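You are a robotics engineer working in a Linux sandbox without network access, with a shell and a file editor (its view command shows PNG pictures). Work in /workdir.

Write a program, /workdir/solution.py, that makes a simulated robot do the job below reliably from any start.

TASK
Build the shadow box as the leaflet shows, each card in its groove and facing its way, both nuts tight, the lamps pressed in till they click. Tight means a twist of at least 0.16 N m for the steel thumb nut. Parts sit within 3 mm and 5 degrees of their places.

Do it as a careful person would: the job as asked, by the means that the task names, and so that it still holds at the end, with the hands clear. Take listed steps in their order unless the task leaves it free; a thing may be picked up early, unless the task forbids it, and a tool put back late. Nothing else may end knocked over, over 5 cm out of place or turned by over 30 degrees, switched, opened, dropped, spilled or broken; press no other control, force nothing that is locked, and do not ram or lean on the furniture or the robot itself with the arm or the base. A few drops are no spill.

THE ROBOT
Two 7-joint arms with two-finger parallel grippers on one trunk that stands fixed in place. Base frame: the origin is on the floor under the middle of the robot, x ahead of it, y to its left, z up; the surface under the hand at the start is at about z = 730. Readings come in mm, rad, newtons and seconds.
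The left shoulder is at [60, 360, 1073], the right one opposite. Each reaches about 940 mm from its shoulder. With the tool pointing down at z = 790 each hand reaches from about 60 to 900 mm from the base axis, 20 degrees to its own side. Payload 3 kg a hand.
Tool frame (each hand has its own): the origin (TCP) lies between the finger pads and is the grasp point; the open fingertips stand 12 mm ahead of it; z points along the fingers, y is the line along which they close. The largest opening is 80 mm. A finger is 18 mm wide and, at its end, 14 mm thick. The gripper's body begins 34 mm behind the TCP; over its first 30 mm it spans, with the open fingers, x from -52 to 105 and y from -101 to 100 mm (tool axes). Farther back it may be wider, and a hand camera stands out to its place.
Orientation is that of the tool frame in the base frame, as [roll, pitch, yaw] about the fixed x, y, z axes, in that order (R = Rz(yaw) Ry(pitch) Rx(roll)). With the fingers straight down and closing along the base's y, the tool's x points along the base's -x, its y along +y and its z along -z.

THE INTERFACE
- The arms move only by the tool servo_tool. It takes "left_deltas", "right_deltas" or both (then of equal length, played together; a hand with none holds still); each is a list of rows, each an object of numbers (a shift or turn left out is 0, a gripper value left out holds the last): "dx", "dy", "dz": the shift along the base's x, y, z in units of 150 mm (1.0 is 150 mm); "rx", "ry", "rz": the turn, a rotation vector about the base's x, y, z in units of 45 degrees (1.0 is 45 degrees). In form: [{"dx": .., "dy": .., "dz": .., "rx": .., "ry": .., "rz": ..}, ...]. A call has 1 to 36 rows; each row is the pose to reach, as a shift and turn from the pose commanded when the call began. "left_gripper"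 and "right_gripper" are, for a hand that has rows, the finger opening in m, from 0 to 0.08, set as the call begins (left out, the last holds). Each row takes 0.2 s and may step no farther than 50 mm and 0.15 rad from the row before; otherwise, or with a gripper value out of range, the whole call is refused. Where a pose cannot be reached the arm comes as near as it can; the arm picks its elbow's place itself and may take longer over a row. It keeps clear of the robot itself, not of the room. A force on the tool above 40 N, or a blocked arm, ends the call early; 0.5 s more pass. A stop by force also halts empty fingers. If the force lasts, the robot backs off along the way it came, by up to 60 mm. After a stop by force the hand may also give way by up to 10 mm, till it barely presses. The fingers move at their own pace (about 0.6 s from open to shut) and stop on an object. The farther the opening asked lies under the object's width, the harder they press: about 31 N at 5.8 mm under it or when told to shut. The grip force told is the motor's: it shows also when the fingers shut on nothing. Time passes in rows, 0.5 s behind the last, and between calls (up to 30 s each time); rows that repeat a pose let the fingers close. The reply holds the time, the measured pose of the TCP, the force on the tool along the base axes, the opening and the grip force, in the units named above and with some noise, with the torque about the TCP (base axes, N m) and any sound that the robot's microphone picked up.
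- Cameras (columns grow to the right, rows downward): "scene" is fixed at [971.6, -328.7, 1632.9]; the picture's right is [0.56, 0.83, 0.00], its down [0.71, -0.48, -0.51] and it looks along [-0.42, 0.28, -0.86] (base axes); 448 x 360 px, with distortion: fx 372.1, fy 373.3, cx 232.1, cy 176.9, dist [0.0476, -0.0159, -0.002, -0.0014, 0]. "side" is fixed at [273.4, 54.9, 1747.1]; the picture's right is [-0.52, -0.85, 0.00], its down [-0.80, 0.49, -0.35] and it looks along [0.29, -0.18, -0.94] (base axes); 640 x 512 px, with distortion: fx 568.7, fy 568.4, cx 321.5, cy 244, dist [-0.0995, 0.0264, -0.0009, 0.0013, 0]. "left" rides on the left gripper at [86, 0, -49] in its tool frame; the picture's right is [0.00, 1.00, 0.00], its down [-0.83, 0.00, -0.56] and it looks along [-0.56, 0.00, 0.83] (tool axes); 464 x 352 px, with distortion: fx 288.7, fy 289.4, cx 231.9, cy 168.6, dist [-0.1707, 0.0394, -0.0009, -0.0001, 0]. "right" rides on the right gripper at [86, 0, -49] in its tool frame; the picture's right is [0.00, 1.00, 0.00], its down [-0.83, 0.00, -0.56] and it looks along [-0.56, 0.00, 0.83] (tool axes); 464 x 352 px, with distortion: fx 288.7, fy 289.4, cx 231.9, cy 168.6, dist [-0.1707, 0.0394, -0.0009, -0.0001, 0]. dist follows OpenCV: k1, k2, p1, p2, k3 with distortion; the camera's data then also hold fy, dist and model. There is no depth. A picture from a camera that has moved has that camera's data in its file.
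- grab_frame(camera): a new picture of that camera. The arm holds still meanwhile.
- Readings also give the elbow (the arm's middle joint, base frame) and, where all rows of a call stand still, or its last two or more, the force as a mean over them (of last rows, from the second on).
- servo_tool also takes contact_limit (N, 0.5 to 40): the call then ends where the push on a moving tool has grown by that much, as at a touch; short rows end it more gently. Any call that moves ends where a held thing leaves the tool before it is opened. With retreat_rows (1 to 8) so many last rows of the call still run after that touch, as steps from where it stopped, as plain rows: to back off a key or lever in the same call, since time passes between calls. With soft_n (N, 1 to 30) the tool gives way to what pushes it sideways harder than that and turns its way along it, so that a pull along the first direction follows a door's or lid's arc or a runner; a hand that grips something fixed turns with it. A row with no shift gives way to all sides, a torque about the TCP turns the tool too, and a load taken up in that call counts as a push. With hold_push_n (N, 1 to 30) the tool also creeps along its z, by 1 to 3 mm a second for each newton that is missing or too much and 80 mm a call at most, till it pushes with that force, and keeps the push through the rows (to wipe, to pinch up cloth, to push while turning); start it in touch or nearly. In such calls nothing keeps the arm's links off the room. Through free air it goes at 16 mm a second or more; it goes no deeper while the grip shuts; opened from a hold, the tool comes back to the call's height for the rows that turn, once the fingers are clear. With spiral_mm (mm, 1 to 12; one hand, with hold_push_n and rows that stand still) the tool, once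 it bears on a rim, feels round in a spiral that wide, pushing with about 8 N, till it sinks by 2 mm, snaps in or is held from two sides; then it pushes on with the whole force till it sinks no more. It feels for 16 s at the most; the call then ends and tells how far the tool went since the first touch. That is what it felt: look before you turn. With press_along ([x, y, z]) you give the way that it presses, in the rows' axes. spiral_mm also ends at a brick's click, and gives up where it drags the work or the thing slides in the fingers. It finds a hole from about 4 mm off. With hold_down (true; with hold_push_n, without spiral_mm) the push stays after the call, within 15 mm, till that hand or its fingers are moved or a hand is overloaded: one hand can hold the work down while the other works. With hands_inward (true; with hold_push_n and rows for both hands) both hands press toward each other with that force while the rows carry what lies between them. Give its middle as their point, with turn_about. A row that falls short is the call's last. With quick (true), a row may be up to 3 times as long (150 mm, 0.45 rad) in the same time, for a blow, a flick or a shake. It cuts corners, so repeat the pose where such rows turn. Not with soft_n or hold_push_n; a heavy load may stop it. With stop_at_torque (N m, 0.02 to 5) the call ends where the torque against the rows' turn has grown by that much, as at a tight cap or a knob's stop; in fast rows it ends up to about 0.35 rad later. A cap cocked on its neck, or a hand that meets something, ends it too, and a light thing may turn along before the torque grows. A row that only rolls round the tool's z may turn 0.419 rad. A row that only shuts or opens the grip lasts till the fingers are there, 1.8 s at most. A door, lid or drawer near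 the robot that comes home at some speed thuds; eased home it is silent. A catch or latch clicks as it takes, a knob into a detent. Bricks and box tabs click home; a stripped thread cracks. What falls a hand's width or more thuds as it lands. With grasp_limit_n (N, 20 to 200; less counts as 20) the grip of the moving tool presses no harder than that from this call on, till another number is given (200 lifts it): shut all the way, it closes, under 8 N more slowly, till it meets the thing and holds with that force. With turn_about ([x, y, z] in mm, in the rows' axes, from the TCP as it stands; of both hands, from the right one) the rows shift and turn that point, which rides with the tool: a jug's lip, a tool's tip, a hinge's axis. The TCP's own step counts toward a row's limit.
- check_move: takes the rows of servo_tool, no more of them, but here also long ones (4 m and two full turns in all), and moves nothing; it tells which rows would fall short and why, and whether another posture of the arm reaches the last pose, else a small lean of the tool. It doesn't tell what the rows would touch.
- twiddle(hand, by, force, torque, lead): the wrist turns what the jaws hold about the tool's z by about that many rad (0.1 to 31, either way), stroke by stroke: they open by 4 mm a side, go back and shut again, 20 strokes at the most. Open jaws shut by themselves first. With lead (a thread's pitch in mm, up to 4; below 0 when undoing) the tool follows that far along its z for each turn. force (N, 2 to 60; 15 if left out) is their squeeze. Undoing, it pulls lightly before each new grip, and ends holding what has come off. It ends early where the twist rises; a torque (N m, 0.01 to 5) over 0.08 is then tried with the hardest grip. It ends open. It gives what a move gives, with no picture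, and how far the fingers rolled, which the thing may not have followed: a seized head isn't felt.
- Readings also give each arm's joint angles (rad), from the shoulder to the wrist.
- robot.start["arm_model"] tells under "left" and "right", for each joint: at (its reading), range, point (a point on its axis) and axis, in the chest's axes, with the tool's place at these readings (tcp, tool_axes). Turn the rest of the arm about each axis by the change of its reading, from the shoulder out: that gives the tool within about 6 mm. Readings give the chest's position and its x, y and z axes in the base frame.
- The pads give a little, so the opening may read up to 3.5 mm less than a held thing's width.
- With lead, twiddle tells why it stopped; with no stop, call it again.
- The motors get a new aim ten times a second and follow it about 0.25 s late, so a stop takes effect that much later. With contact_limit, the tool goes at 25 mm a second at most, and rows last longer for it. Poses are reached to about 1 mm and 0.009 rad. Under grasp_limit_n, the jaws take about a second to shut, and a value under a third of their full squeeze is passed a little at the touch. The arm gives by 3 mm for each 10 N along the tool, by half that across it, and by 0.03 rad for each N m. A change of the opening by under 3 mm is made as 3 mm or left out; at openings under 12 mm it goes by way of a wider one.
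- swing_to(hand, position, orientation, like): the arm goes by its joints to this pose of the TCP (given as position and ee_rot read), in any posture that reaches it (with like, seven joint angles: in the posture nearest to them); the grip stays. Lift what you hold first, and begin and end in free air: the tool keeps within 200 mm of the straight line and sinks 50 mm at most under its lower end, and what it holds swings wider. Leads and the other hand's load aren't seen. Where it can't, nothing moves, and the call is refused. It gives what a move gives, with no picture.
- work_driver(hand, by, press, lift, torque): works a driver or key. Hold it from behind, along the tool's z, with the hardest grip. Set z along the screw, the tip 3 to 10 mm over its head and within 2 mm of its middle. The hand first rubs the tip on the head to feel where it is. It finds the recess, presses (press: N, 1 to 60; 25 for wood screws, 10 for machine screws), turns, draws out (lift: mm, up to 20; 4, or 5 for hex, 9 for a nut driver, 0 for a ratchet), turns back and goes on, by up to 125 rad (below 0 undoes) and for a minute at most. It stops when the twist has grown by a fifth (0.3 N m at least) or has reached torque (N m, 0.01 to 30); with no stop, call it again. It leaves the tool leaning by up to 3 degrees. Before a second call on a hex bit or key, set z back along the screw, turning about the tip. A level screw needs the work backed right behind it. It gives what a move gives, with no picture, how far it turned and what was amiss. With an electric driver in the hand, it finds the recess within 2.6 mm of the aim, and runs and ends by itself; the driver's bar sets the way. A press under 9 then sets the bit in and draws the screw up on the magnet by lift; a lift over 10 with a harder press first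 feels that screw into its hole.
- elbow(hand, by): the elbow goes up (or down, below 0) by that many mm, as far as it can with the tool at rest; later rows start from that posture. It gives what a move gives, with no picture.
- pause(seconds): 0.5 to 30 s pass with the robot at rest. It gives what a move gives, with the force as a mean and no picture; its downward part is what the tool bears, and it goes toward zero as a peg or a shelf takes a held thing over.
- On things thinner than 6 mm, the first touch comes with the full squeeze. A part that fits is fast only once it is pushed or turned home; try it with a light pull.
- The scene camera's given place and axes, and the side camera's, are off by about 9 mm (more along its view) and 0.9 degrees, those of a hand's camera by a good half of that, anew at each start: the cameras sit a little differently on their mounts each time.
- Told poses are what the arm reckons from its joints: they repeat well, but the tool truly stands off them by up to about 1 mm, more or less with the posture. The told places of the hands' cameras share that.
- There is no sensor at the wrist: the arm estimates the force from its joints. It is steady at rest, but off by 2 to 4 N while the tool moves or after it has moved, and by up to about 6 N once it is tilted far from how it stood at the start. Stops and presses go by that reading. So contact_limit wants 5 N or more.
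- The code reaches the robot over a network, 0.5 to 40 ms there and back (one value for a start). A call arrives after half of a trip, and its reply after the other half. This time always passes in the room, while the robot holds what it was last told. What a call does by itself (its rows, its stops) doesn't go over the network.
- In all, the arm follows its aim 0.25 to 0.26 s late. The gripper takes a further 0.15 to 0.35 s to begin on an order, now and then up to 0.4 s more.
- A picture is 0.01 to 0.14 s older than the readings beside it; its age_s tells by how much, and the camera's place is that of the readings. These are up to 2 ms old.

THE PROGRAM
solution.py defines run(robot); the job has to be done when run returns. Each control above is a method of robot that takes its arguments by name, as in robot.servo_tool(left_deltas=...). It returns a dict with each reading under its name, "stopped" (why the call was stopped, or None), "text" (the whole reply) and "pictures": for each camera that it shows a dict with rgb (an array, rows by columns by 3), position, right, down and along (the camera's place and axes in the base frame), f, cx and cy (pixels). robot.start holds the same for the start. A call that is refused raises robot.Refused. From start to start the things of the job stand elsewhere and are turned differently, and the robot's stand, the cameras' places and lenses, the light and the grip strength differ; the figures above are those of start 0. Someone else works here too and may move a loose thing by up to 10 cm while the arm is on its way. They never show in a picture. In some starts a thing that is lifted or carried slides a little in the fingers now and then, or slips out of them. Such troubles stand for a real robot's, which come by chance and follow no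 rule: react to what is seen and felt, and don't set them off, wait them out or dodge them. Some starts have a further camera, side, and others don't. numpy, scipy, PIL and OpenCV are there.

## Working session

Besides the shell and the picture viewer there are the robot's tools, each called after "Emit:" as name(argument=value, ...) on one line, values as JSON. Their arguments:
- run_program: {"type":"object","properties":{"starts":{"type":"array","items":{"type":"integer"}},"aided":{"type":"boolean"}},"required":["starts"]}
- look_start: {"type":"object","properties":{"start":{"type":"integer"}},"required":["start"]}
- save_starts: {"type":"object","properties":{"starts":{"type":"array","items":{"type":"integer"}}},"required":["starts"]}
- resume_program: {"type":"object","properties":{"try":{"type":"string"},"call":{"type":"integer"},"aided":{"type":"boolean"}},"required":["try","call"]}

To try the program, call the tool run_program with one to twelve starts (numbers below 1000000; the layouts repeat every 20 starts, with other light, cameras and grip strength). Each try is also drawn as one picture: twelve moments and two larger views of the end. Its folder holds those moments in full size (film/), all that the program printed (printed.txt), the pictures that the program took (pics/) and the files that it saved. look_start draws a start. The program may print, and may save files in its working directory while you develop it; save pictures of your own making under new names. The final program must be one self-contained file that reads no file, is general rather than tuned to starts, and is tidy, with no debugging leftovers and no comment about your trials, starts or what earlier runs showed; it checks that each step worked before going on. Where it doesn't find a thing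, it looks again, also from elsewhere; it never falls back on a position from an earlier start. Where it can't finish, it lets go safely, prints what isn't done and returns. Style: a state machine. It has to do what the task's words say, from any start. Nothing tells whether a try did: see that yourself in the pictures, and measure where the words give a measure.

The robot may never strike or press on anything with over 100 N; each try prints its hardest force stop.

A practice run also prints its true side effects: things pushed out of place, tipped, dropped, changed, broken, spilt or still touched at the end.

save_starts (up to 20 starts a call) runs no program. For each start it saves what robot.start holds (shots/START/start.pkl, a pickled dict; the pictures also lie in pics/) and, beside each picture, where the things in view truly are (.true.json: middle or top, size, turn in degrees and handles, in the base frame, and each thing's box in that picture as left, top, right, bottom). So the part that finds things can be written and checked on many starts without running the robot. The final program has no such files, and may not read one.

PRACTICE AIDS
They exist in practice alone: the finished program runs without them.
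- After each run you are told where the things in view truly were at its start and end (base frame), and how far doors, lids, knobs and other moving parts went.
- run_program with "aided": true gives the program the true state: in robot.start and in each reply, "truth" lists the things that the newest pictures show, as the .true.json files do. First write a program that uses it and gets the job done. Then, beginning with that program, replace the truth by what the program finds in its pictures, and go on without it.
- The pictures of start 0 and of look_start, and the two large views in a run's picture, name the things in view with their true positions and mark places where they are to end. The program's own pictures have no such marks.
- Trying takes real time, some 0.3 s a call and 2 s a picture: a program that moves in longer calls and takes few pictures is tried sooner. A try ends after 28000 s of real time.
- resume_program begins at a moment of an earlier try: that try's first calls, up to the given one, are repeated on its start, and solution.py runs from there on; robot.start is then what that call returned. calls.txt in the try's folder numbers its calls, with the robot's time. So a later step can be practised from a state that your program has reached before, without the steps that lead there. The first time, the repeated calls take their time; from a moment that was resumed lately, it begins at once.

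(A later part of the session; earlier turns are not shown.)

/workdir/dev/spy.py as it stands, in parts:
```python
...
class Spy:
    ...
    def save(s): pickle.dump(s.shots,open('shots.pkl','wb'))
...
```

Emit:
run_program(starts=[200,201,202,203,204,205,206,207,208,209,210,211])

```text
start 200: the program ran to its end; ended at 965 s after 327 calls; force stops 1, the hardest at 40 N; side effects: none; picture: runs/020_start200/film.png
truly, at the start (base frame, mm): clear pane middle [675.0, 160.0, 789.0], turned -90.0 degrees; white scene card middle [567.0, 160.0, 789.0], turned -90.0 degrees; red scene card middle [495.0, 160.0, 789.0], turned -90.0 degrees; green scene card middle [711.0, 160.0, 789.0], turned -90.0 degrees; teal scene card middle [603.0, 160.0, 789.0], turned -90.0 degrees; grey scene card middle [531.0, 160.0, 789.0], turned -90.0 degrees; gold scene card middle [639.0, 160.0, 789.0], turned -90.0 degrees; blue scene card middle [747.0, 160.0, 789.0], turned -90.0 degrees; shadow box lid middle [668.0, -305.0, 751.0], turned 5.0 degrees; steel thumb nut middle [508.0, -328.0, 745.0], turned -26.0 degrees; push-in lamp middle [747.0, -115.0, 750.0], turned 135.0 degrees; steel thumb nut middle [499.0, -65.0, 745.0], turned -123.0 degrees; push-in lamp middle [472.0, -270.0, 750.0], turned -122.0 degrees; shadow box case middle [638.0, -55.0, 803.0], turned -90.0 degrees
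truly, at the end (base frame, mm): clear pane middle [576.0, -56.0, 799.0], turned -90.0 degrees; white scene card middle [589.0, -55.0, 799.0], turned -90.0 degrees; red scene card middle [603.0, -55.0, 799.0], turned -90.0 degrees; green scene card middle [617.0, -55.0, 799.0], turned -90.0 degrees; teal scene card middle [631.0, -55.0, 799.0], turned -90.0 degrees; grey scene card middle [646.0, -54.0, 799.0], turned -90.0 degrees; gold scene card middle [659.0, -56.0, 799.0], turned -90.0 degrees; blue scene card middle [674.0, -55.0, 799.0], turned -90.0 degrees; shadow box lid middle [639.0, -56.0, 862.0], turned -90.0 degrees; steel thumb nut middle [638.0, 21.0, 862.0], turned 36.0 degrees; push-in lamp middle [694.0, -91.0, 856.0], turned 90.0 degrees; steel thumb nut middle [638.0, -132.0, 862.0], turned -143.0 degrees; push-in lamp middle [694.0, -21.0, 856.0], turned -69.0 degrees; folded green t-shirt middle [618.0, -568.0, 744.0], turned -91.0 degrees; gift tray middle [617.0, -545.0, 742.0], turned -90.0 degrees
The blue card is in place.
The gold card is in place.
The grey card is in place.
The teal card is in place.
The green card is in place.
The red card is in place.
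The white card is in place.
The pane is in place.
The lid is in place.
The right nut is in place.
The left nut is in place.
The left lamp is in place.
The right lamp is in place.
The shadow box is built.

start 201: the program ran to its end; ended at 1036 s after 371 calls; force stops 0; side effects: none; picture: runs/020_start201/film.png
truly, at the start (base frame, mm): clear pane middle [525.0, 160.0, 789.0], turned -90.0 degrees; white scene card middle [417.0, 160.0, 789.0], turned -90.0 degrees; red scene card middle [345.0, 160.0, 789.0], turned -90.0 degrees; green scene card middle [561.0, 160.0, 789.0], turned -90.0 degrees; teal scene card middle [453.0, 160.0, 789.0], turned -90.0 degrees; grey scene card middle [381.0, 160.0, 789.0], turned -90.0 degrees; gold scene card middle [489.0, 160.0, 789.0], turned -90.0 degrees; blue scene card middle [597.0, 160.0, 789.0], turned -90.0 degrees; shadow box lid middle [548.0, -270.0, 751.0], turned -90.0 degrees; steel thumb nut middle [324.0, -285.0, 745.0], turned -98.0 degrees; push-in lamp middle [369.0, -158.0, 750.0], turned -9.0 degrees; steel thumb nut middle [379.0, -59.0, 745.0], turned 3.0 degrees; push-in lamp middle [367.0, -303.0, 750.0], turned -24.0 degrees; orange peg stamp middle [654.0, -412.0, 758.0], turned -90.0 degrees; shadow box case middle [488.0, -55.0, 803.0], turned -90.0 degrees; green peg stamp middle [654.0, -465.0, 758.0], turned -90.0 degrees
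truly, at the end (base frame, mm): clear pane middle [426.0, -54.0, 799.0], turned -90.0 degrees; white scene card middle [440.0, -54.0, 799.0], turned -90.0 degrees; red scene card middle [453.0, -54.0, 799.0], turned -90.0 degrees; green scene card middle [468.0, -54.0, 799.0], turned -90.0 degrees; teal scene card middle [482.0, -54.0, 799.0], turned -90.0 degrees; grey scene card middle [496.0, -55.0, 799.0], turned -90.0 degrees; gold scene card middle [510.0, -54.0, 799.0], turned -90.0 degrees; blue scene card middle [524.0, -54.0, 799.0], turned -90.0 degrees; shadow box lid middle [489.0, -54.0, 862.0], turned -90.0 degrees; steel thumb nut middle [487.0, 22.0, 862.0], turned -1.0 degrees; push-in lamp middle [543.0, -18.0, 856.0], turned -38.0 degrees; steel thumb nut middle [488.0, -131.0, 862.0], turned 103.0 degrees; push-in lamp middle [544.0, -88.0, 856.0], turned -60.0 degrees; folded green t-shirt middle [467.0, -568.0, 744.0], turned -91.0 degrees; gift tray middle [467.0, -545.0, 742.0], turned -90.0 degrees; purple peg stamp middle [654.0, -518.0, 758.0], turned -90.0 degrees
take_card: the right arm stopped: stopped in row 4 (right hand): the held thing left the tool; the commanded pose is now the measured one
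The blue card is in place.
The gold card is in place.
The grey card is in place.
The teal card is in place.
The green card is in place.
The red card is in place.
take_card: the right arm stopped: stopped in row 3 (right hand): the held thing left the tool; the commanded pose is now the measured one
The white card is in place.
The pane is in place.
The lid is in place.
The right nut is in place.
The left nut is in place.
The left lamp is in place.
The right lamp is in place.
The shadow box is built.

start 202: the program ran to its end; ended at 926 s after 311 calls; force stops 0; side effects: none; picture: runs/020_start202/film.png
truly, at the start (base frame, mm): clear pane middle [475.0, 210.0, 789.0], turned -90.0 degrees; white scene card middle [367.0, 210.0, 789.0], turned -90.0 degrees; red scene card middle [295.0, 210.0, 789.0], turned -90.0 degrees; green scene card middle [511.0, 210.0, 789.0], turned -90.0 degrees; teal scene card middle [403.0, 210.0, 789.0], turned -90.0 degrees; grey scene card middle [331.0, 210.0, 789.0], turned -90.0 degrees; gold scene card middle [439.0, 210.0, 789.0], turned -90.0 degrees; blue scene card middle [547.0, 210.0, 789.0], turned -90.0 degrees; shadow box lid middle [498.0, -220.0, 751.0], turned -90.0 degrees; steel thumb nut middle [274.0, -210.0, 745.0], turned 167.0 degrees; push-in lamp middle [283.0, -290.0, 750.0], turned -139.0 degrees; steel thumb nut middle [268.0, 63.0, 745.0], turned 30.0 degrees; push-in lamp middle [355.0, -266.0, 750.0], turned 134.0 degrees; shadow box leaflet middle [706.0, -5.0, 872.0], turned -90.0 degrees; shadow box case middle [438.0, -5.0, 803.0], turned -90.0 degrees; shadow box project board middle [527.0, -5.0, 749.0], turned -90.0 degrees
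truly, at the end (base frame, mm): clear pane middle [375.0, -5.0, 799.0], turned -90.0 degrees; white scene card middle [389.0, -5.0, 799.0], turned -90.0 degrees; red scene card middle [403.0, -6.0, 799.0], turned -90.0 degrees; green scene card middle [417.0, -5.0, 799.0], turned -90.0 degrees; teal scene card middle [431.0, -5.0, 799.0], turned -90.0 degrees; grey scene card middle [445.0, -5.0, 799.0], turned -90.0 degrees; gold scene card middle [459.0, -5.0, 799.0], turned -90.0 degrees; blue scene card middle [473.0, -4.0, 799.0], turned -90.0 degrees; shadow box lid middle [437.0, -4.0, 862.0], turned -90.0 degrees; steel thumb nut middle [437.0, 72.0, 862.0], turned -87.0 degrees; push-in lamp middle [492.0, -39.0, 856.0], turned -72.0 degrees; steel thumb nut middle [437.0, -81.0, 862.0], turned -40.0 degrees; push-in lamp middle [492.0, 31.0, 856.0], turned -47.0 degrees; folded green t-shirt middle [417.0, -518.0, 744.0], turned -91.0 degrees; gift tray middle [417.0, -495.0, 742.0], turned -90.0 degrees; red peg stamp middle [604.0, -521.0, 758.0], turned -90.0 degrees
The blue card is in place.
The gold card is in place.
The grey card is in place.
The teal card is in place.
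The green card is in place.
The red card is in place.
The white card is in place.
The pane is in place.
The lid is in place.
The right nut is in place.
The left nut is in place.
The left lamp is in place.
The right lamp is in place.
The shadow box is built.

start 203: the program ran to its end; ended at 891 s after 307 calls; force stops 0; side effects: none; picture: runs/020_start203/film.png
truly, at the start (base frame, mm): clear pane middle [575.0, 160.0, 789.0], turned -90.0 degrees; white scene card middle [467.0, 160.0, 789.0], turned -90.0 degrees; red scene card middle [395.0, 160.0, 789.0], turned -90.0 degrees; green scene card middle [611.0, 160.0, 789.0], turned -90.0 degrees; teal scene card middle [503.0, 160.0, 789.0], turned -90.0 degrees; grey scene card middle [431.0, 160.0, 789.0], turned -90.0 degrees; gold scene card middle [539.0, 160.0, 789.0], turned -90.0 degrees; blue scene card middle [647.0, 160.0, 789.0], turned -90.0 degrees; shadow box lid middle [598.0, -270.0, 751.0], turned -90.0 degrees; steel thumb nut middle [369.0, -213.0, 745.0], turned 142.0 degrees; push-in lamp middle [485.0, -299.0, 750.0], turned -15.0 degrees; steel thumb nut middle [379.0, -99.0, 745.0], turned -11.0 degrees; push-in lamp middle [471.0, -336.0, 750.0], turned 100.0 degrees; orange peg stamp middle [704.0, -412.0, 758.0], turned -90.0 degrees; shadow box leaflet middle [806.0, -55.0, 872.0], turned -90.0 degrees; shadow box case middle [538.0, -55.0, 803.0], turned -90.0 degrees
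truly, at the end (base frame, mm): clear pane middle [475.0, -54.0, 799.0], turned -91.0 degrees; white scene card middle [489.0, -55.0, 799.0], turned -91.0 degrees; red scene card middle [504.0, -54.0, 799.0], turned -91.0 degrees; green scene card middle [517.0, -55.0, 799.0], turned -91.0 degrees; teal scene card middle [532.0, -55.0, 799.0], turned -90.0 degrees; grey scene card middle [546.0, -55.0, 799.0], turned -91.0 degrees; gold scene card middle [560.0, -55.0, 799.0], turned -91.0 degrees; blue scene card middle [574.0, -55.0, 799.0], turned -91.0 degrees; shadow box lid middle [539.0, -54.0, 862.0], turned -91.0 degrees; steel thumb nut middle [537.0, -131.0, 862.0], turned 63.0 degrees; push-in lamp middle [594.0, -90.0, 856.0], turned -58.0 degrees; steel thumb nut middle [538.0, 22.0, 862.0], turned -21.0 degrees; push-in lamp middle [595.0, -20.0, 856.0], turned -64.0 degrees; folded green t-shirt middle [518.0, -568.0, 744.0], turned -91.0 degrees; gift tray middle [517.0, -545.0, 742.0], turned -90.0 degrees; purple peg stamp middle [704.0, -518.0, 758.0], turned -90.0 degrees
The blue card is in place.
The gold card is in place.
The grey card is in place.
The teal card is in place.
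The green card is in place.
The red card is in place.
The white card is in place.
The pane is in place.
The lid is in place.
The right nut is in place.
The left nut is in place.
The left lamp is in place.
The right lamp is in place.
The shadow box is built.

start 204: the program ran to its end; ended at 913 s after 308 calls; force stops 0; side effects: none; picture: runs/020_start204/film.png
truly, at the start (base frame, mm): clear pane middle [575.0, 210.0, 789.0], turned -90.0 degrees; white scene card middle [467.0, 210.0, 789.0], turned -90.0 degrees; red scene card middle [395.0, 210.0, 789.0], turned -90.0 degrees; green scene card middle [611.0, 210.0, 789.0], turned -90.0 degrees; teal scene card middle [503.0, 210.0, 789.0], turned -90.0 degrees; grey scene card middle [431.0, 210.0, 789.0], turned -90.0 degrees; gold scene card middle [539.0, 210.0, 789.0], turned -90.0 degrees; blue scene card middle [647.0, 210.0, 789.0], turned -90.0 degrees; shadow box lid middle [598.0, -220.0, 751.0], turned -90.0 degrees; steel thumb nut middle [414.0, -45.0, 745.0], turned 57.0 degrees; push-in lamp middle [437.0, 4.0, 750.0], turned 88.0 degrees; steel thumb nut middle [489.0, -191.0, 745.0], turned -130.0 degrees; push-in lamp middle [369.0, -261.0, 750.0], turned 129.0 degrees; shadow box case middle [538.0, -5.0, 803.0], turned -90.0 degrees; shadow box project board middle [627.0, -5.0, 749.0], turned -90.0 degrees; shadow box leaflet middle [806.0, -5.0, 872.0], turned -90.0 degrees
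truly, at the end (base frame, mm): clear pane middle [475.0, -5.0, 799.0], turned -91.0 degrees; white scene card middle [489.0, -3.0, 799.0], turned -91.0 degrees; red scene card middle [503.0, -5.0, 799.0], turned -91.0 degrees; green scene card middle [517.0, -4.0, 799.0], turned -91.0 degrees; teal scene card middle [532.0, -5.0, 799.0], turned -91.0 degrees; grey scene card middle [546.0, -4.0, 799.0], turned -91.0 degrees; gold scene card middle [559.0, -5.0, 799.0], turned -91.0 degrees; blue scene card middle [573.0, -5.0, 799.0], turned -91.0 degrees; shadow box lid middle [539.0, -5.0, 862.0], turned -91.0 degrees; steel thumb nut middle [536.0, -81.0, 862.0], turned 157.0 degrees; push-in lamp middle [594.0, 30.0, 856.0], turned -78.0 degrees; steel thumb nut middle [538.0, 72.0, 862.0], turned -133.0 degrees; push-in lamp middle [593.0, -40.0, 856.0], turned -65.0 degrees; folded green t-shirt middle [518.0, -518.0, 744.0], turned -91.0 degrees; gift tray middle [517.0, -495.0, 742.0], turned -90.0 degrees; red peg stamp middle [704.0, -521.0, 758.0], turned -90.0 degrees
The blue card is in place.
The gold card is in place.
The grey card is in place.
The teal card is in place.
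The green card is in place.
The red card is in place.
The white card is in place.
The pane is in place.
The lid is in place.
The right nut is in place.
The left nut is in place.
The left lamp is in place.
The right lamp is in place.
The shadow box is built.

start 205: the program ran to its end; ended at 1026 s after 379 calls; force stops 0; side effects: none; picture: runs/020_start205/film.png
truly, at the start (base frame, mm): clear pane middle [575.0, 260.0, 789.0], turned -90.0 degrees; white scene card middle [467.0, 260.0, 789.0], turned -90.0 degrees; red scene card middle [395.0, 260.0, 789.0], turned -90.0 degrees; green scene card middle [611.0, 260.0, 789.0], turned -90.0 degrees; teal scene card middle [503.0, 260.0, 789.0], turned -90.0 degrees; grey scene card middle [431.0, 260.0, 789.0], turned -90.0 degrees; gold scene card middle [539.0, 260.0, 789.0], turned -90.0 degrees; blue scene card middle [647.0, 260.0, 789.0], turned -90.0 degrees; shadow box lid middle [598.0, -170.0, 751.0], turned -90.0 degrees; steel thumb nut middle [407.0, -56.0, 745.0], turned 66.0 degrees; push-in lamp middle [683.0, 1.0, 750.0], turned 31.0 degrees; steel thumb nut middle [368.0, -159.0, 745.0], turned -46.0 degrees; push-in lamp middle [470.0, -95.0, 750.0], turned -18.0 degrees; shadow box case middle [538.0, 45.0, 803.0], turned -90.0 degrees; orange peg stamp middle [704.0, -312.0, 758.0], turned -90.0 degrees; shadow box project board middle [627.0, 45.0, 749.0], turned -90.0 degrees
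truly, at the end (base frame, mm): clear pane middle [475.0, 46.0, 799.0], turned -90.0 degrees; white scene card middle [489.0, 46.0, 799.0], turned -90.0 degrees; red scene card middle [503.0, 45.0, 799.0], turned -90.0 degrees; green scene card middle [517.0, 45.0, 799.0], turned -90.0 degrees; teal scene card middle [531.0, 45.0, 799.0], turned -90.0 degrees; grey scene card middle [545.0, 44.0, 799.0], turned -90.0 degrees; gold scene card middle [559.0, 45.0, 799.0], turned -90.0 degrees; blue scene card middle [573.0, 44.0, 799.0], turned -90.0 degrees; shadow box lid middle [539.0, 44.0, 862.0], turned -90.0 degrees; steel thumb nut middle [538.0, 122.0, 862.0], turned 76.0 degrees; push-in lamp middle [594.0, 9.0, 856.0], turned -147.0 degrees; steel thumb nut middle [537.0, -31.0, 862.0], turned -65.0 degrees; push-in lamp middle [594.0, 79.0, 856.0], turned -58.0 degrees; folded green t-shirt middle [517.0, -468.0, 744.0], turned -91.0 degrees; gift tray middle [517.0, -445.0, 742.0], turned -90.0 degrees; blue peg stamp middle [704.0, -524.0, 758.0], turned -90.0 degrees
move_lid: the fingers met something on their way down
The blue card is in place.
The gold card is in place.
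The grey card is in place.
The teal card is in place.
The green card is in place.
The red card is in place.
The white card is in place.
The pane is in place.
The lid is in place.
The right nut is in place.
The left nut is in place.
The left lamp is in place.
take_part: the lamp is not where it was
The right lamp is in place.
The shadow box is built.

start 206: the program ran to its end; ended at 1211 s after 434 calls; force stops 0; side effects: none; picture: runs/020_start206/film.png
truly, at the start (base frame, mm): clear pane middle [525.0, 210.0, 789.0], turned -90.0 degrees; white scene card middle [417.0, 210.0, 789.0], turned -90.0 degrees; red scene card middle [345.0, 210.0, 789.0], turned -90.0 degrees; green scene card middle [561.0, 210.0, 789.0], turned -90.0 degrees; teal scene card middle [453.0, 210.0, 789.0], turned -90.0 degrees; grey scene card middle [381.0, 210.0, 789.0], turned -90.0 degrees; gold scene card middle [489.0, 210.0, 789.0], turned -90.0 degrees; blue scene card middle [597.0, 210.0, 789.0], turned -90.0 degrees; shadow box lid middle [548.0, -220.0, 751.0], turned -90.0 degrees; steel thumb nut middle [346.0, -220.0, 745.0], turned -21.0 degrees; push-in lamp middle [380.0, 52.0, 750.0], turned -137.0 degrees; steel thumb nut middle [605.0, -106.0, 745.0], turned 63.0 degrees; push-in lamp middle [428.0, -227.0, 750.0], turned 134.0 degrees; shadow box case middle [488.0, -5.0, 803.0], turned -90.0 degrees; shadow box leaflet middle [756.0, -5.0, 872.0], turned -90.0 degrees; shadow box project board middle [577.0, -5.0, 749.0], turned -90.0 degrees
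truly, at the end (base frame, mm): clear pane middle [425.0, -5.0, 799.0], turned -91.0 degrees; white scene card middle [439.0, -5.0, 799.0], turned -91.0 degrees; red scene card middle [453.0, -5.0, 799.0], turned -91.0 degrees; green scene card middle [467.0, -5.0, 799.0], turned -91.0 degrees; teal scene card middle [481.0, -6.0, 799.0], turned -91.0 degrees; grey scene card middle [495.0, -5.0, 799.0], turned -91.0 degrees; gold scene card middle [509.0, -6.0, 799.0], turned -91.0 degrees; blue scene card middle [523.0, -6.0, 799.0], turned -91.0 degrees; shadow box lid middle [488.0, -5.0, 862.0], turned -91.0 degrees; steel thumb nut middle [486.0, -81.0, 862.0], turned 20.0 degrees; push-in lamp middle [543.0, -41.0, 856.0], turned -9.0 degrees; push-in lamp middle [544.0, 29.0, 856.0], turned -75.0 degrees; folded green t-shirt middle [468.0, -518.0, 744.0], turned -91.0 degrees; gift tray middle [467.0, -495.0, 742.0], turned -90.0 degrees; red peg stamp middle [654.0, -521.0, 758.0], turned -90.0 degrees; purple peg stamp middle [654.0, -468.0, 758.0], turned -90.0 degrees
The blue card is in place.
The gold card is in place.
The grey card is in place.
The teal card is in place.
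The green card is in place.
The red card is in place.
The white card is in place.
The pane is in place.
The lid is in place.
The right nut is in place.
The left nut is in place.
The left lamp is in place.
take_part: the fingers met something on their way down
take_part: the fingers met something on their way down
take_part: the fingers met something on their way down
take_part: the fingers met something on their way down
take_part: the fingers met something on their way down
take_part: the fingers met something on their way down
take_part: the fingers met something on their way down
take_part: the fingers met something on their way down
The right lamp is in place.
The shadow box is built.

start 207: the program ran to its end; ended at 919 s after 328 calls; force stops 0; side effects: none; picture: runs/020_start207/film.png
truly, at the start (base frame, mm): clear pane middle [575.0, 210.0, 789.0], turned -90.0 degrees; white scene card middle [467.0, 210.0, 789.0], turned -90.0 degrees; red scene card middle [395.0, 210.0, 789.0], turned -90.0 degrees; green scene card middle [611.0, 210.0, 789.0], turned -90.0 degrees; teal scene card middle [503.0, 210.0, 789.0], turned -90.0 degrees; grey scene card middle [431.0, 210.0, 789.0], turned -90.0 degrees; gold scene card middle [539.0, 210.0, 789.0], turned -90.0 degrees; blue scene card middle [647.0, 210.0, 789.0], turned -90.0 degrees; shadow box lid middle [598.0, -220.0, 751.0], turned -90.0 degrees; steel thumb nut middle [420.0, 25.0, 745.0], turned 174.0 degrees; push-in lamp middle [425.0, -193.0, 750.0], turned -106.0 degrees; steel thumb nut middle [387.0, -257.0, 745.0], turned 58.0 degrees; push-in lamp middle [384.0, -206.0, 750.0], turned -113.0 degrees; shadow box leaflet middle [806.0, -5.0, 872.0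], turned -90.0 degrees; shadow box case middle [538.0, -5.0, 803.0], turned -90.0 degrees; orange peg stamp middle [704.0, -362.0, 758.0], turned -90.0 degrees
truly, at the end (base frame, mm): clear pane middle [476.0, -4.0, 799.0], turned -91.0 degrees; white scene card middle [490.0, -4.0, 799.0], turned -91.0 degrees; red scene card middle [504.0, -5.0, 799.0], turned -91.0 degrees; green scene card middle [518.0, -5.0, 799.0], turned -91.0 degrees; teal scene card middle [532.0, -5.0, 799.0], turned -91.0 degrees; grey scene card middle [546.0, -5.0, 799.0], turned -91.0 degrees; gold scene card middle [559.0, -5.0, 799.0], turned -91.0 degrees; blue scene card middle [574.0, -6.0, 799.0], turned -91.0 degrees; shadow box lid middle [539.0, -5.0, 862.0], turned -91.0 degrees; steel thumb nut middle [537.0, -81.0, 862.0], turned -84.0 degrees; push-in lamp middle [595.0, 30.0, 856.0], turned -65.0 degrees; steel thumb nut middle [538.0, 72.0, 862.0], turned -33.0 degrees; push-in lamp middle [594.0, -40.0, 856.0], turned -73.0 degrees; folded green t-shirt middle [518.0, -518.0, 744.0], turned -91.0 degrees; gift tray middle [517.0, -495.0, 742.0], turned -90.0 degrees; red peg stamp middle [704.0, -521.0, 758.0], turned -90.0 degrees
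The blue card is in place.
The gold card is in place.
The grey card is in place.
The teal card is in place.
The green card is in place.
The red card is in place.
The white card is in place.
The pane is in place.
take_lid: the fingers stand 0.0 mm apart on a thing of 16 mm
The lid is in place.
The right nut is in place.
The left nut is in place.
The left lamp is in place.
The right lamp is in place.
The shadow box is built.

start 208: the program ran to its end; ended at 955 s after 340 calls; force stops 0; side effects: none; picture: runs/020_start208/film.png
truly, at the start (base frame, mm): clear pane middle [475.0, 310.0, 789.0], turned -90.0 degrees; white scene card middle [367.0, 310.0, 789.0], turned -90.0 degrees; red scene card middle [295.0, 310.0, 789.0], turned -90.0 degrees; green scene card middle [511.0, 310.0, 789.0], turned -90.0 degrees; teal scene card middle [403.0, 310.0, 789.0], turned -90.0 degrees; grey scene card middle [331.0, 310.0, 789.0], turned -90.0 degrees; gold scene card middle [439.0, 310.0, 789.0], turned -90.0 degrees; blue scene card middle [547.0, 310.0, 789.0], turned -90.0 degrees; shadow box lid middle [498.0, -120.0, 751.0], turned -90.0 degrees; steel thumb nut middle [331.0, -9.0, 745.0], turned 174.0 degrees; push-in lamp middle [394.0, -37.0, 750.0], turned -59.0 degrees; steel thumb nut middle [280.0, 99.0, 745.0], turned -169.0 degrees; push-in lamp middle [300.0, -166.0, 750.0], turned 102.0 degrees; shadow box case middle [438.0, 95.0, 803.0], turned -90.0 degrees; shadow box leaflet middle [706.0, 95.0, 872.0], turned -90.0 degrees; shadow box project board middle [527.0, 95.0, 749.0], turned -90.0 degrees
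truly, at the end (base frame, mm): clear pane middle [375.0, 95.0, 799.0], turned -90.0 degrees; white scene card middle [388.0, 96.0, 799.0], turned -90.0 degrees; red scene card middle [403.0, 94.0, 799.0], turned -90.0 degrees; green scene card middle [416.0, 94.0, 799.0], turned -90.0 degrees; teal scene card middle [430.0, 95.0, 799.0], turned -90.0 degrees; grey scene card middle [445.0, 95.0, 799.0], turned -90.0 degrees; gold scene card middle [458.0, 95.0, 799.0], turned -90.0 degrees; blue scene card middle [473.0, 96.0, 799.0], turned -90.0 degrees; shadow box lid middle [437.0, 95.0, 862.0], turned -90.0 degrees; steel thumb nut middle [437.0, 172.0, 862.0], turned 161.0 degrees; push-in lamp middle [493.0, 61.0, 856.0], turned -57.0 degrees; steel thumb nut middle [437.0, 19.0, 862.0], turned -130.0 degrees; push-in lamp middle [492.0, 131.0, 856.0], turned -72.0 degrees; folded green t-shirt middle [417.0, -418.0, 744.0], turned -91.0 degrees; yellow peg stamp middle [604.0, -527.0, 758.0], turned -90.0 degrees; blue peg stamp middle [604.0, -474.0, 758.0], turned -90.0 degrees
The blue card is in place.
take_card: the left arm stopped: stopped in row 3 (left hand): the held thing left the tool; the commanded pose is now the measured one
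The gold card is in place.
The grey card is in place.
The teal card is in place.
The green card is in place.
The red card is in place.
The white card is in place.
The pane is in place.
The lid is in place.
The right nut is in place.
take_part: the fingers stand 0.0 mm apart on a thing of 25 mm
The left nut is in place.
The left lamp is in place.
The right lamp is in place.
The shadow box is built.

start 209: the program ran to its end; ended at 961 s after 330 calls; force stops 0; side effects: none; picture: runs/020_start209/film.png
truly, at the start (base frame, mm): clear pane middle [575.0, 260.0, 789.0], turned -90.0 degrees; white scene card middle [467.0, 260.0, 789.0], turned -90.0 degrees; red scene card middle [395.0, 260.0, 789.0], turned -90.0 degrees; green scene card middle [611.0, 260.0, 789.0], turned -90.0 degrees; teal scene card middle [503.0, 260.0, 789.0], turned -90.0 degrees; grey scene card middle [431.0, 260.0, 789.0], turned -90.0 degrees; gold scene card middle [539.0, 260.0, 789.0], turned -90.0 degrees; blue scene card middle [647.0, 260.0, 789.0], turned -90.0 degrees; shadow box lid middle [580.0, -194.0, 751.0], turned -4.0 degrees; steel thumb nut middle [425.0, -75.0, 745.0], turned -9.0 degrees; push-in lamp middle [369.0, 139.0, 750.0], turned -78.0 degrees; steel thumb nut middle [601.0, -76.0, 745.0], turned 52.0 degrees; push-in lamp middle [380.0, -94.0, 750.0], turned -119.0 degrees; shadow box case middle [538.0, 45.0, 803.0], turned -90.0 degrees; shadow box project board middle [627.0, 45.0, 749.0], turned -90.0 degrees; shadow box leaflet middle [806.0, 45.0, 872.0], turned -90.0 degrees
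truly, at the end (base frame, mm): clear pane middle [476.0, 45.0, 799.0], turned -90.0 degrees; white scene card middle [489.0, 46.0, 799.0], turned -90.0 degrees; red scene card middle [503.0, 45.0, 799.0], turned -90.0 degrees; green scene card middle [518.0, 45.0, 799.0], turned -90.0 degrees; teal scene card middle [532.0, 45.0, 799.0], turned -90.0 degrees; grey scene card middle [546.0, 45.0, 799.0], turned -90.0 degrees; gold scene card middle [560.0, 44.0, 799.0], turned -90.0 degrees; blue scene card middle [574.0, 44.0, 799.0], turned -90.0 degrees; shadow box lid middle [539.0, 45.0, 862.0], turned -90.0 degrees; steel thumb nut middle [538.0, -32.0, 862.0], turned 36.0 degrees; push-in lamp middle [594.0, 80.0, 856.0], turned -131.0 degrees; steel thumb nut middle [538.0, 121.0, 862.0], turned 151.0 degrees; push-in lamp middle [594.0, 10.0, 856.0], turned -53.0 degrees; folded green t-shirt middle [518.0, -468.0, 744.0], turned -91.0 degrees; gift tray middle [517.0, -445.0, 742.0], turned -90.0 degrees; blue peg stamp middle [704.0, -524.0, 758.0], turned -90.0 degrees
The blue card is in place.
The gold card is in place.
The grey card is in place.
The teal card is in place.
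The green card is in place.
The red card is in place.
The white card is in place.
The pane is in place.
The lid is in place.
The right nut is in place.
The left nut is in place.
take_part: the fingers stand 0.0 mm apart on a thing of 22 mm
The left lamp is in place.
The right lamp is in place.
The shadow box is built.

start 210: the program ran to its end; ended at 1007 s after 355 calls; force stops 0; side effects: none; picture: runs/020_start210/film.png
truly, at the start (base frame, mm): clear pane middle [525.0, 160.0, 789.0], turned -90.0 degrees; white scene card middle [417.0, 160.0, 789.0], turned -90.0 degrees; red scene card middle [345.0, 160.0, 789.0], turned -90.0 degrees; green scene card middle [561.0, 160.0, 789.0], turned -90.0 degrees; teal scene card middle [453.0, 160.0, 789.0], turned -90.0 degrees; grey scene card middle [381.0, 160.0, 789.0], turned -90.0 degrees; gold scene card middle [489.0, 160.0, 789.0], turned -90.0 degrees; blue scene card middle [597.0, 160.0, 789.0], turned -90.0 degrees; shadow box lid middle [545.0, -287.0, 751.0], turned 97.0 degrees; steel thumb nut middle [378.0, -139.0, 745.0], turned 111.0 degrees; push-in lamp middle [416.0, -241.0, 750.0], turned 110.0 degrees; steel thumb nut middle [433.0, -170.0, 745.0], turned 152.0 degrees; push-in lamp middle [353.0, -34.0, 750.0], turned -154.0 degrees; shadow box case middle [488.0, -55.0, 803.0], turned -90.0 degrees; shadow box leaflet middle [756.0, -55.0, 872.0], turned -90.0 degrees; shadow box project board middle [577.0, -55.0, 749.0], turned -90.0 degrees
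truly, at the end (base frame, mm): clear pane middle [426.0, -54.0, 799.0], turned -91.0 degrees; white scene card middle [439.0, -55.0, 799.0], turned -91.0 degrees; red scene card middle [453.0, -54.0, 799.0], turned -91.0 degrees; green scene card middle [467.0, -55.0, 799.0], turned -91.0 degrees; teal scene card middle [482.0, -55.0, 799.0], turned -91.0 degrees; grey scene card middle [496.0, -55.0, 799.0], turned -91.0 degrees; gold scene card middle [510.0, -54.0, 799.0], turned -91.0 degrees; blue scene card middle [524.0, -55.0, 799.0], turned -91.0 degrees; shadow box lid middle [488.0, -55.0, 862.0], turned -91.0 degrees; steel thumb nut middle [486.0, -131.0, 862.0], turned -150.0 degrees; push-in lamp middle [542.0, -90.0, 856.0], turned -64.0 degrees; steel thumb nut middle [488.0, 22.0, 862.0], turned -139.0 degrees; push-in lamp middle [543.0, -20.0, 856.0], turned -61.0 degrees; folded green t-shirt middle [468.0, -568.0, 744.0], turned -91.0 degrees; gift tray middle [467.0, -545.0, 742.0], turned -90.0 degrees; purple peg stamp middle [654.0, -518.0, 758.0], turned -90.0 degrees
The blue card is in place.
The gold card is in place.
The grey card is in place.
The teal card is in place.
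The green card is in place.
The red card is in place.
The white card is in place.
The pane is in place.
The lid is in place.
take_part: the right arm stopped: stopped in row 3 (right hand): the held thing left the tool; the commanded pose is now the measured one
The right nut is in place.
The left nut is in place.
The left lamp is in place.
The right lamp is in place.
The shadow box is built.

start 211: the program ran to its end; ended at 991 s after 362 calls; force stops 0; side effects: none; picture: runs/020_start211/film.png
truly, at the start (base frame, mm): clear pane middle [525.0, 110.0, 789.0], turned -90.0 degrees; white scene card middle [417.0, 110.0, 789.0], turned -90.0 degrees; red scene card middle [345.0, 110.0, 789.0], turned -90.0 degrees; green scene card middle [561.0, 110.0, 789.0], turned -90.0 degrees; teal scene card middle [453.0, 110.0, 789.0], turned -90.0 degrees; grey scene card middle [381.0, 110.0, 789.0], turned -90.0 degrees; gold scene card middle [489.0, 110.0, 789.0], turned -90.0 degrees; blue scene card middle [597.0, 110.0, 789.0], turned -90.0 degrees; shadow box lid middle [548.0, -320.0, 751.0], turned -90.0 degrees; steel thumb nut middle [619.0, -158.0, 745.0], turned 79.0 degrees; push-in lamp middle [327.0, -300.0, 750.0], turned -87.0 degrees; steel thumb nut middle [371.0, -22.0, 745.0], turned -178.0 degrees; push-in lamp middle [424.0, -293.0, 750.0], turned 175.0 degrees; orange peg stamp middle [654.0, -462.0, 758.0], turned -90.0 degrees; shadow box leaflet middle [756.0, -105.0, 872.0], turned -90.0 degrees; green peg stamp middle [654.0, -515.0, 758.0], turned -90.0 degrees
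truly, at the end (base frame, mm): clear pane middle [425.0, -105.0, 799.0], turned -91.0 degrees; white scene card middle [439.0, -104.0, 799.0], turned -91.0 degrees; red scene card middle [453.0, -104.0, 799.0], turned -91.0 degrees; green scene card middle [467.0, -104.0, 799.0], turned -91.0 degrees; teal scene card middle [481.0, -105.0, 799.0], turned -91.0 degrees; grey scene card middle [495.0, -104.0, 799.0], turned -91.0 degrees; gold scene card middle [509.0, -106.0, 799.0], turned -91.0 degrees; blue scene card middle [523.0, -106.0, 799.0], turned -91.0 degrees; shadow box lid middle [488.0, -106.0, 862.0], turned -91.0 degrees; steel thumb nut middle [488.0, -29.0, 862.0], turned 32.0 degrees; push-in lamp middle [543.0, -142.0, 856.0], turned -57.0 degrees; steel thumb nut middle [486.0, -182.0, 862.0], turned -124.0 degrees; push-in lamp middle [544.0, -72.0, 856.0], turned -75.0 degrees; gift tray middle [467.0, -595.0, 742.0], turned -90.0 degrees; folded green t-shirt middle [467.0, -618.0, 744.0], turned -91.0 degrees; green peg stamp middle [654.0, -515.0, 758.0], turned -90.0 degrees
move_lid: the fingers met something on their way down
The blue card is in place.
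The gold card is in place.
The grey card is in place.
The teal card is in place.
The green card is in place.
The red card is in place.
The white card is in place.
The pane is in place.
The lid is in place.
The right nut is in place.
The left nut is in place.
The left lamp is in place.
The right lamp is in place.
The shadow box is built.
```

View /workdir/runs/020_start206/film.png

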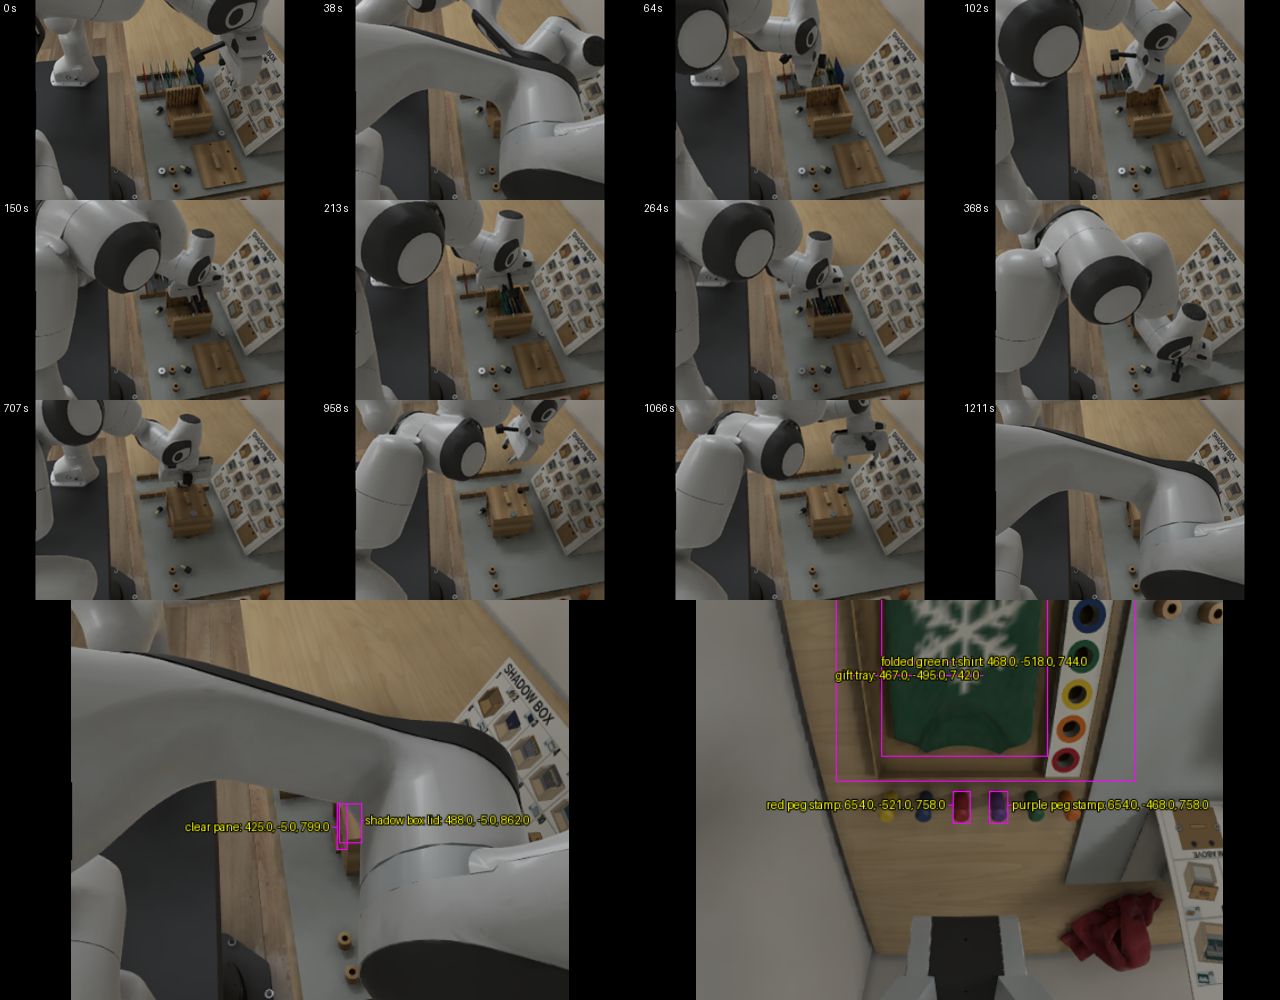

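```bash
cd /workdir; ls runs/020_start206 runs/020_start206/pics | head -20; ls runs/020_start206/pics | wc -l; head -3 runs/020_start206/calls.txt | cut -c1-250; grep -n -i "stop" runs/020_start200/calls.txt | cut -c1-260 | tail -20
```

```text
runs/020_start206:
calls.txt
film
film.png
pics
printed.txt
solution.py

runs/020_start206/pics:
000_left.json
000_left.png
000_right.json
000_right.png
000_scene.json
000_scene.png
000_side.json
000_side.png
005_left.json
005_left.png
008_left.json
218
1 3.5 s servo_tool
2 6.6 s servo_tool
3 10.5 s servo_tool
```

```bash
cd /workdir; ls runs/020_start206/pics/*.png | tail -62 | xargs -n1 basename | tr '\n' ' '; sed -n '300,345p' runs/020_start206/calls.txt | tr '\n' ';'; echo; tail -32 runs/020_start200/calls.txt | tr '\n' ';'; cat runs/020_start206/pics/$(ls runs/020_start206/pics | grep json | tail -1)
```

```text
207_right.png 209_right.png 211_right.png 227_right.png 229_right.png 241_right.png 263_right.png 265_right.png 289_right.png 291_right.png 309_right.png 311_right.png 317_right.png 319_right.png 321_right.png 323_right.png 325_right.png 327_right.png 334_right.png 336_right.png 338_right.png 340_right.png 342_right.png 344_right.png 350_right.png 352_right.png 354_right.png 356_right.png 359_right.png 361_right.png 367_right.png 369_right.png 371_right.png 373_right.png 375_right.png 377_right.png 383_right.png 386_right.png 388_right.png 390_right.png 392_right.png 394_right.png 400_right.png 402_right.png 404_right.png 406_right.png 408_right.png 410_right.png 417_right.png 419_right.png 421_right.png 423_right.png 425_right.png 427_right.png 433_right.png 435_right.png 437_right.png 439_right.png 441_right.png 443_right.png 456_right.png 467_right.png 300 942.7 s servo_tool;301 947.6 s servo_tool;302 947.6 s grab_frame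;303 949.5 s servo_tool;304 949.6 s grab_frame;305 952.9 s servo_tool;306 952.9 s grab_frame;307 955.6 s servo_tool;308 955.6 s grab_frame;309 958.1 s servo_tool;310 958.1 s grab_frame;311 961.0 s servo_tool;312 961.0 s grab_frame;313 966.8 s servo_tool;314 969.7 s servo_tool;315 971.7 s servo_tool;316 973.0 s servo_tool;317 977.8 s servo_tool;318 977.8 s grab_frame;319 979.8 s servo_tool;320 979.8 s grab_frame;321 983.1 s servo_tool;322 983.1 s grab_frame;323 985.8 s servo_tool;324 985.8 s grab_frame;325 987.6 s servo_tool;326 987.6 s grab_frame;327 991.2 s servo_tool;328 991.2 s grab_frame;329 996.8 s servo_tool;330 999.7 s servo_tool;331 1001.7 s servo_tool;332 1003.1 s servo_tool;333 1007.9 s servo_tool;334 1007.9 s grab_frame;335 1010.7 s servo_tool;336 1010.7 s grab_frame;337 1014.8 s servo_tool;338 1014.8 s grab_frame;339 1016.8 s servo_tool;340 1016.8 s grab_frame;341 1018.6 s servo_tool;342 1018.6 s grab_frame;343 1021.7 s servo_tool;344 1021.7 s grab_frame;345 1027.4 s servo_tool;
296 884.4 s servo_tool;297 887.8 s servo_tool;298 889.9 s servo_tool;299 895.5 s servo_tool;300 897.1 s servo_tool;301 898.0 s servo_tool;302 901.8 s servo_tool;303 904.8 s servo_tool;304 908.3 s servo_tool;305 909.0 s servo_tool;306 911.4 s servo_tool;307 911.4 s grab_frame;308 913.7 s servo_tool;309 913.7 s grab_frame;310 919.3 s servo_tool;311 921.6 s servo_tool;312 923.4 s servo_tool;313 925.5 s servo_tool;314 926.7 s servo_tool;315 928.1 s servo_tool;316 932.4 s servo_tool;317 935.7 s servo_tool;318 938.0 s servo_tool;319 945.6 s servo_tool;320 947.3 s servo_tool;321 948.3 s servo_tool;322 951.8 s servo_tool;323 955.2 s servo_tool;324 958.8 s servo_tool;325 959.7 s servo_tool;326 960.4 s servo_tool;327 964.5 s servo_tool;{"position": [554.1, -249.1, 938.1], "right": [-0.9663, -0.2573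, -0.0019], "down": [-0.2548, 0.956, 0.1451], "along": [-0.0356, 0.1406, -0.9894], "f": 288.7, "cx": 231.9, "cy": 168.6, "fy": 289.4, "dist": [-0.1707, 0.0394, -0.0009, -0.0001, 0], "model": "radial", "age_s": 0.078}
```

```bash
cd /workdir; python3 - <<'E'
from PIL import Image,ImageDraw
import numpy as np
ns=[311,327,344,361,394,443,456,467]
a=Image.new('RGB',(464*4,352*2))
for k,n in enumerate(ns):
    im=np.array(Image.open(f'runs/020_start206/pics/{n}_right.png').convert('RGB')).astype(float)
    im=Image.fromarray(np.clip(im*1.5,0,255).astype(np.uint8)); ImageDraw.Draw(im).text((4,4),str(n),fill='yellow')
    a.paste(im,(464*(k%4),352*(k//4)))
a.save('tmp/a.png')
E
```

```text
(no output)
```

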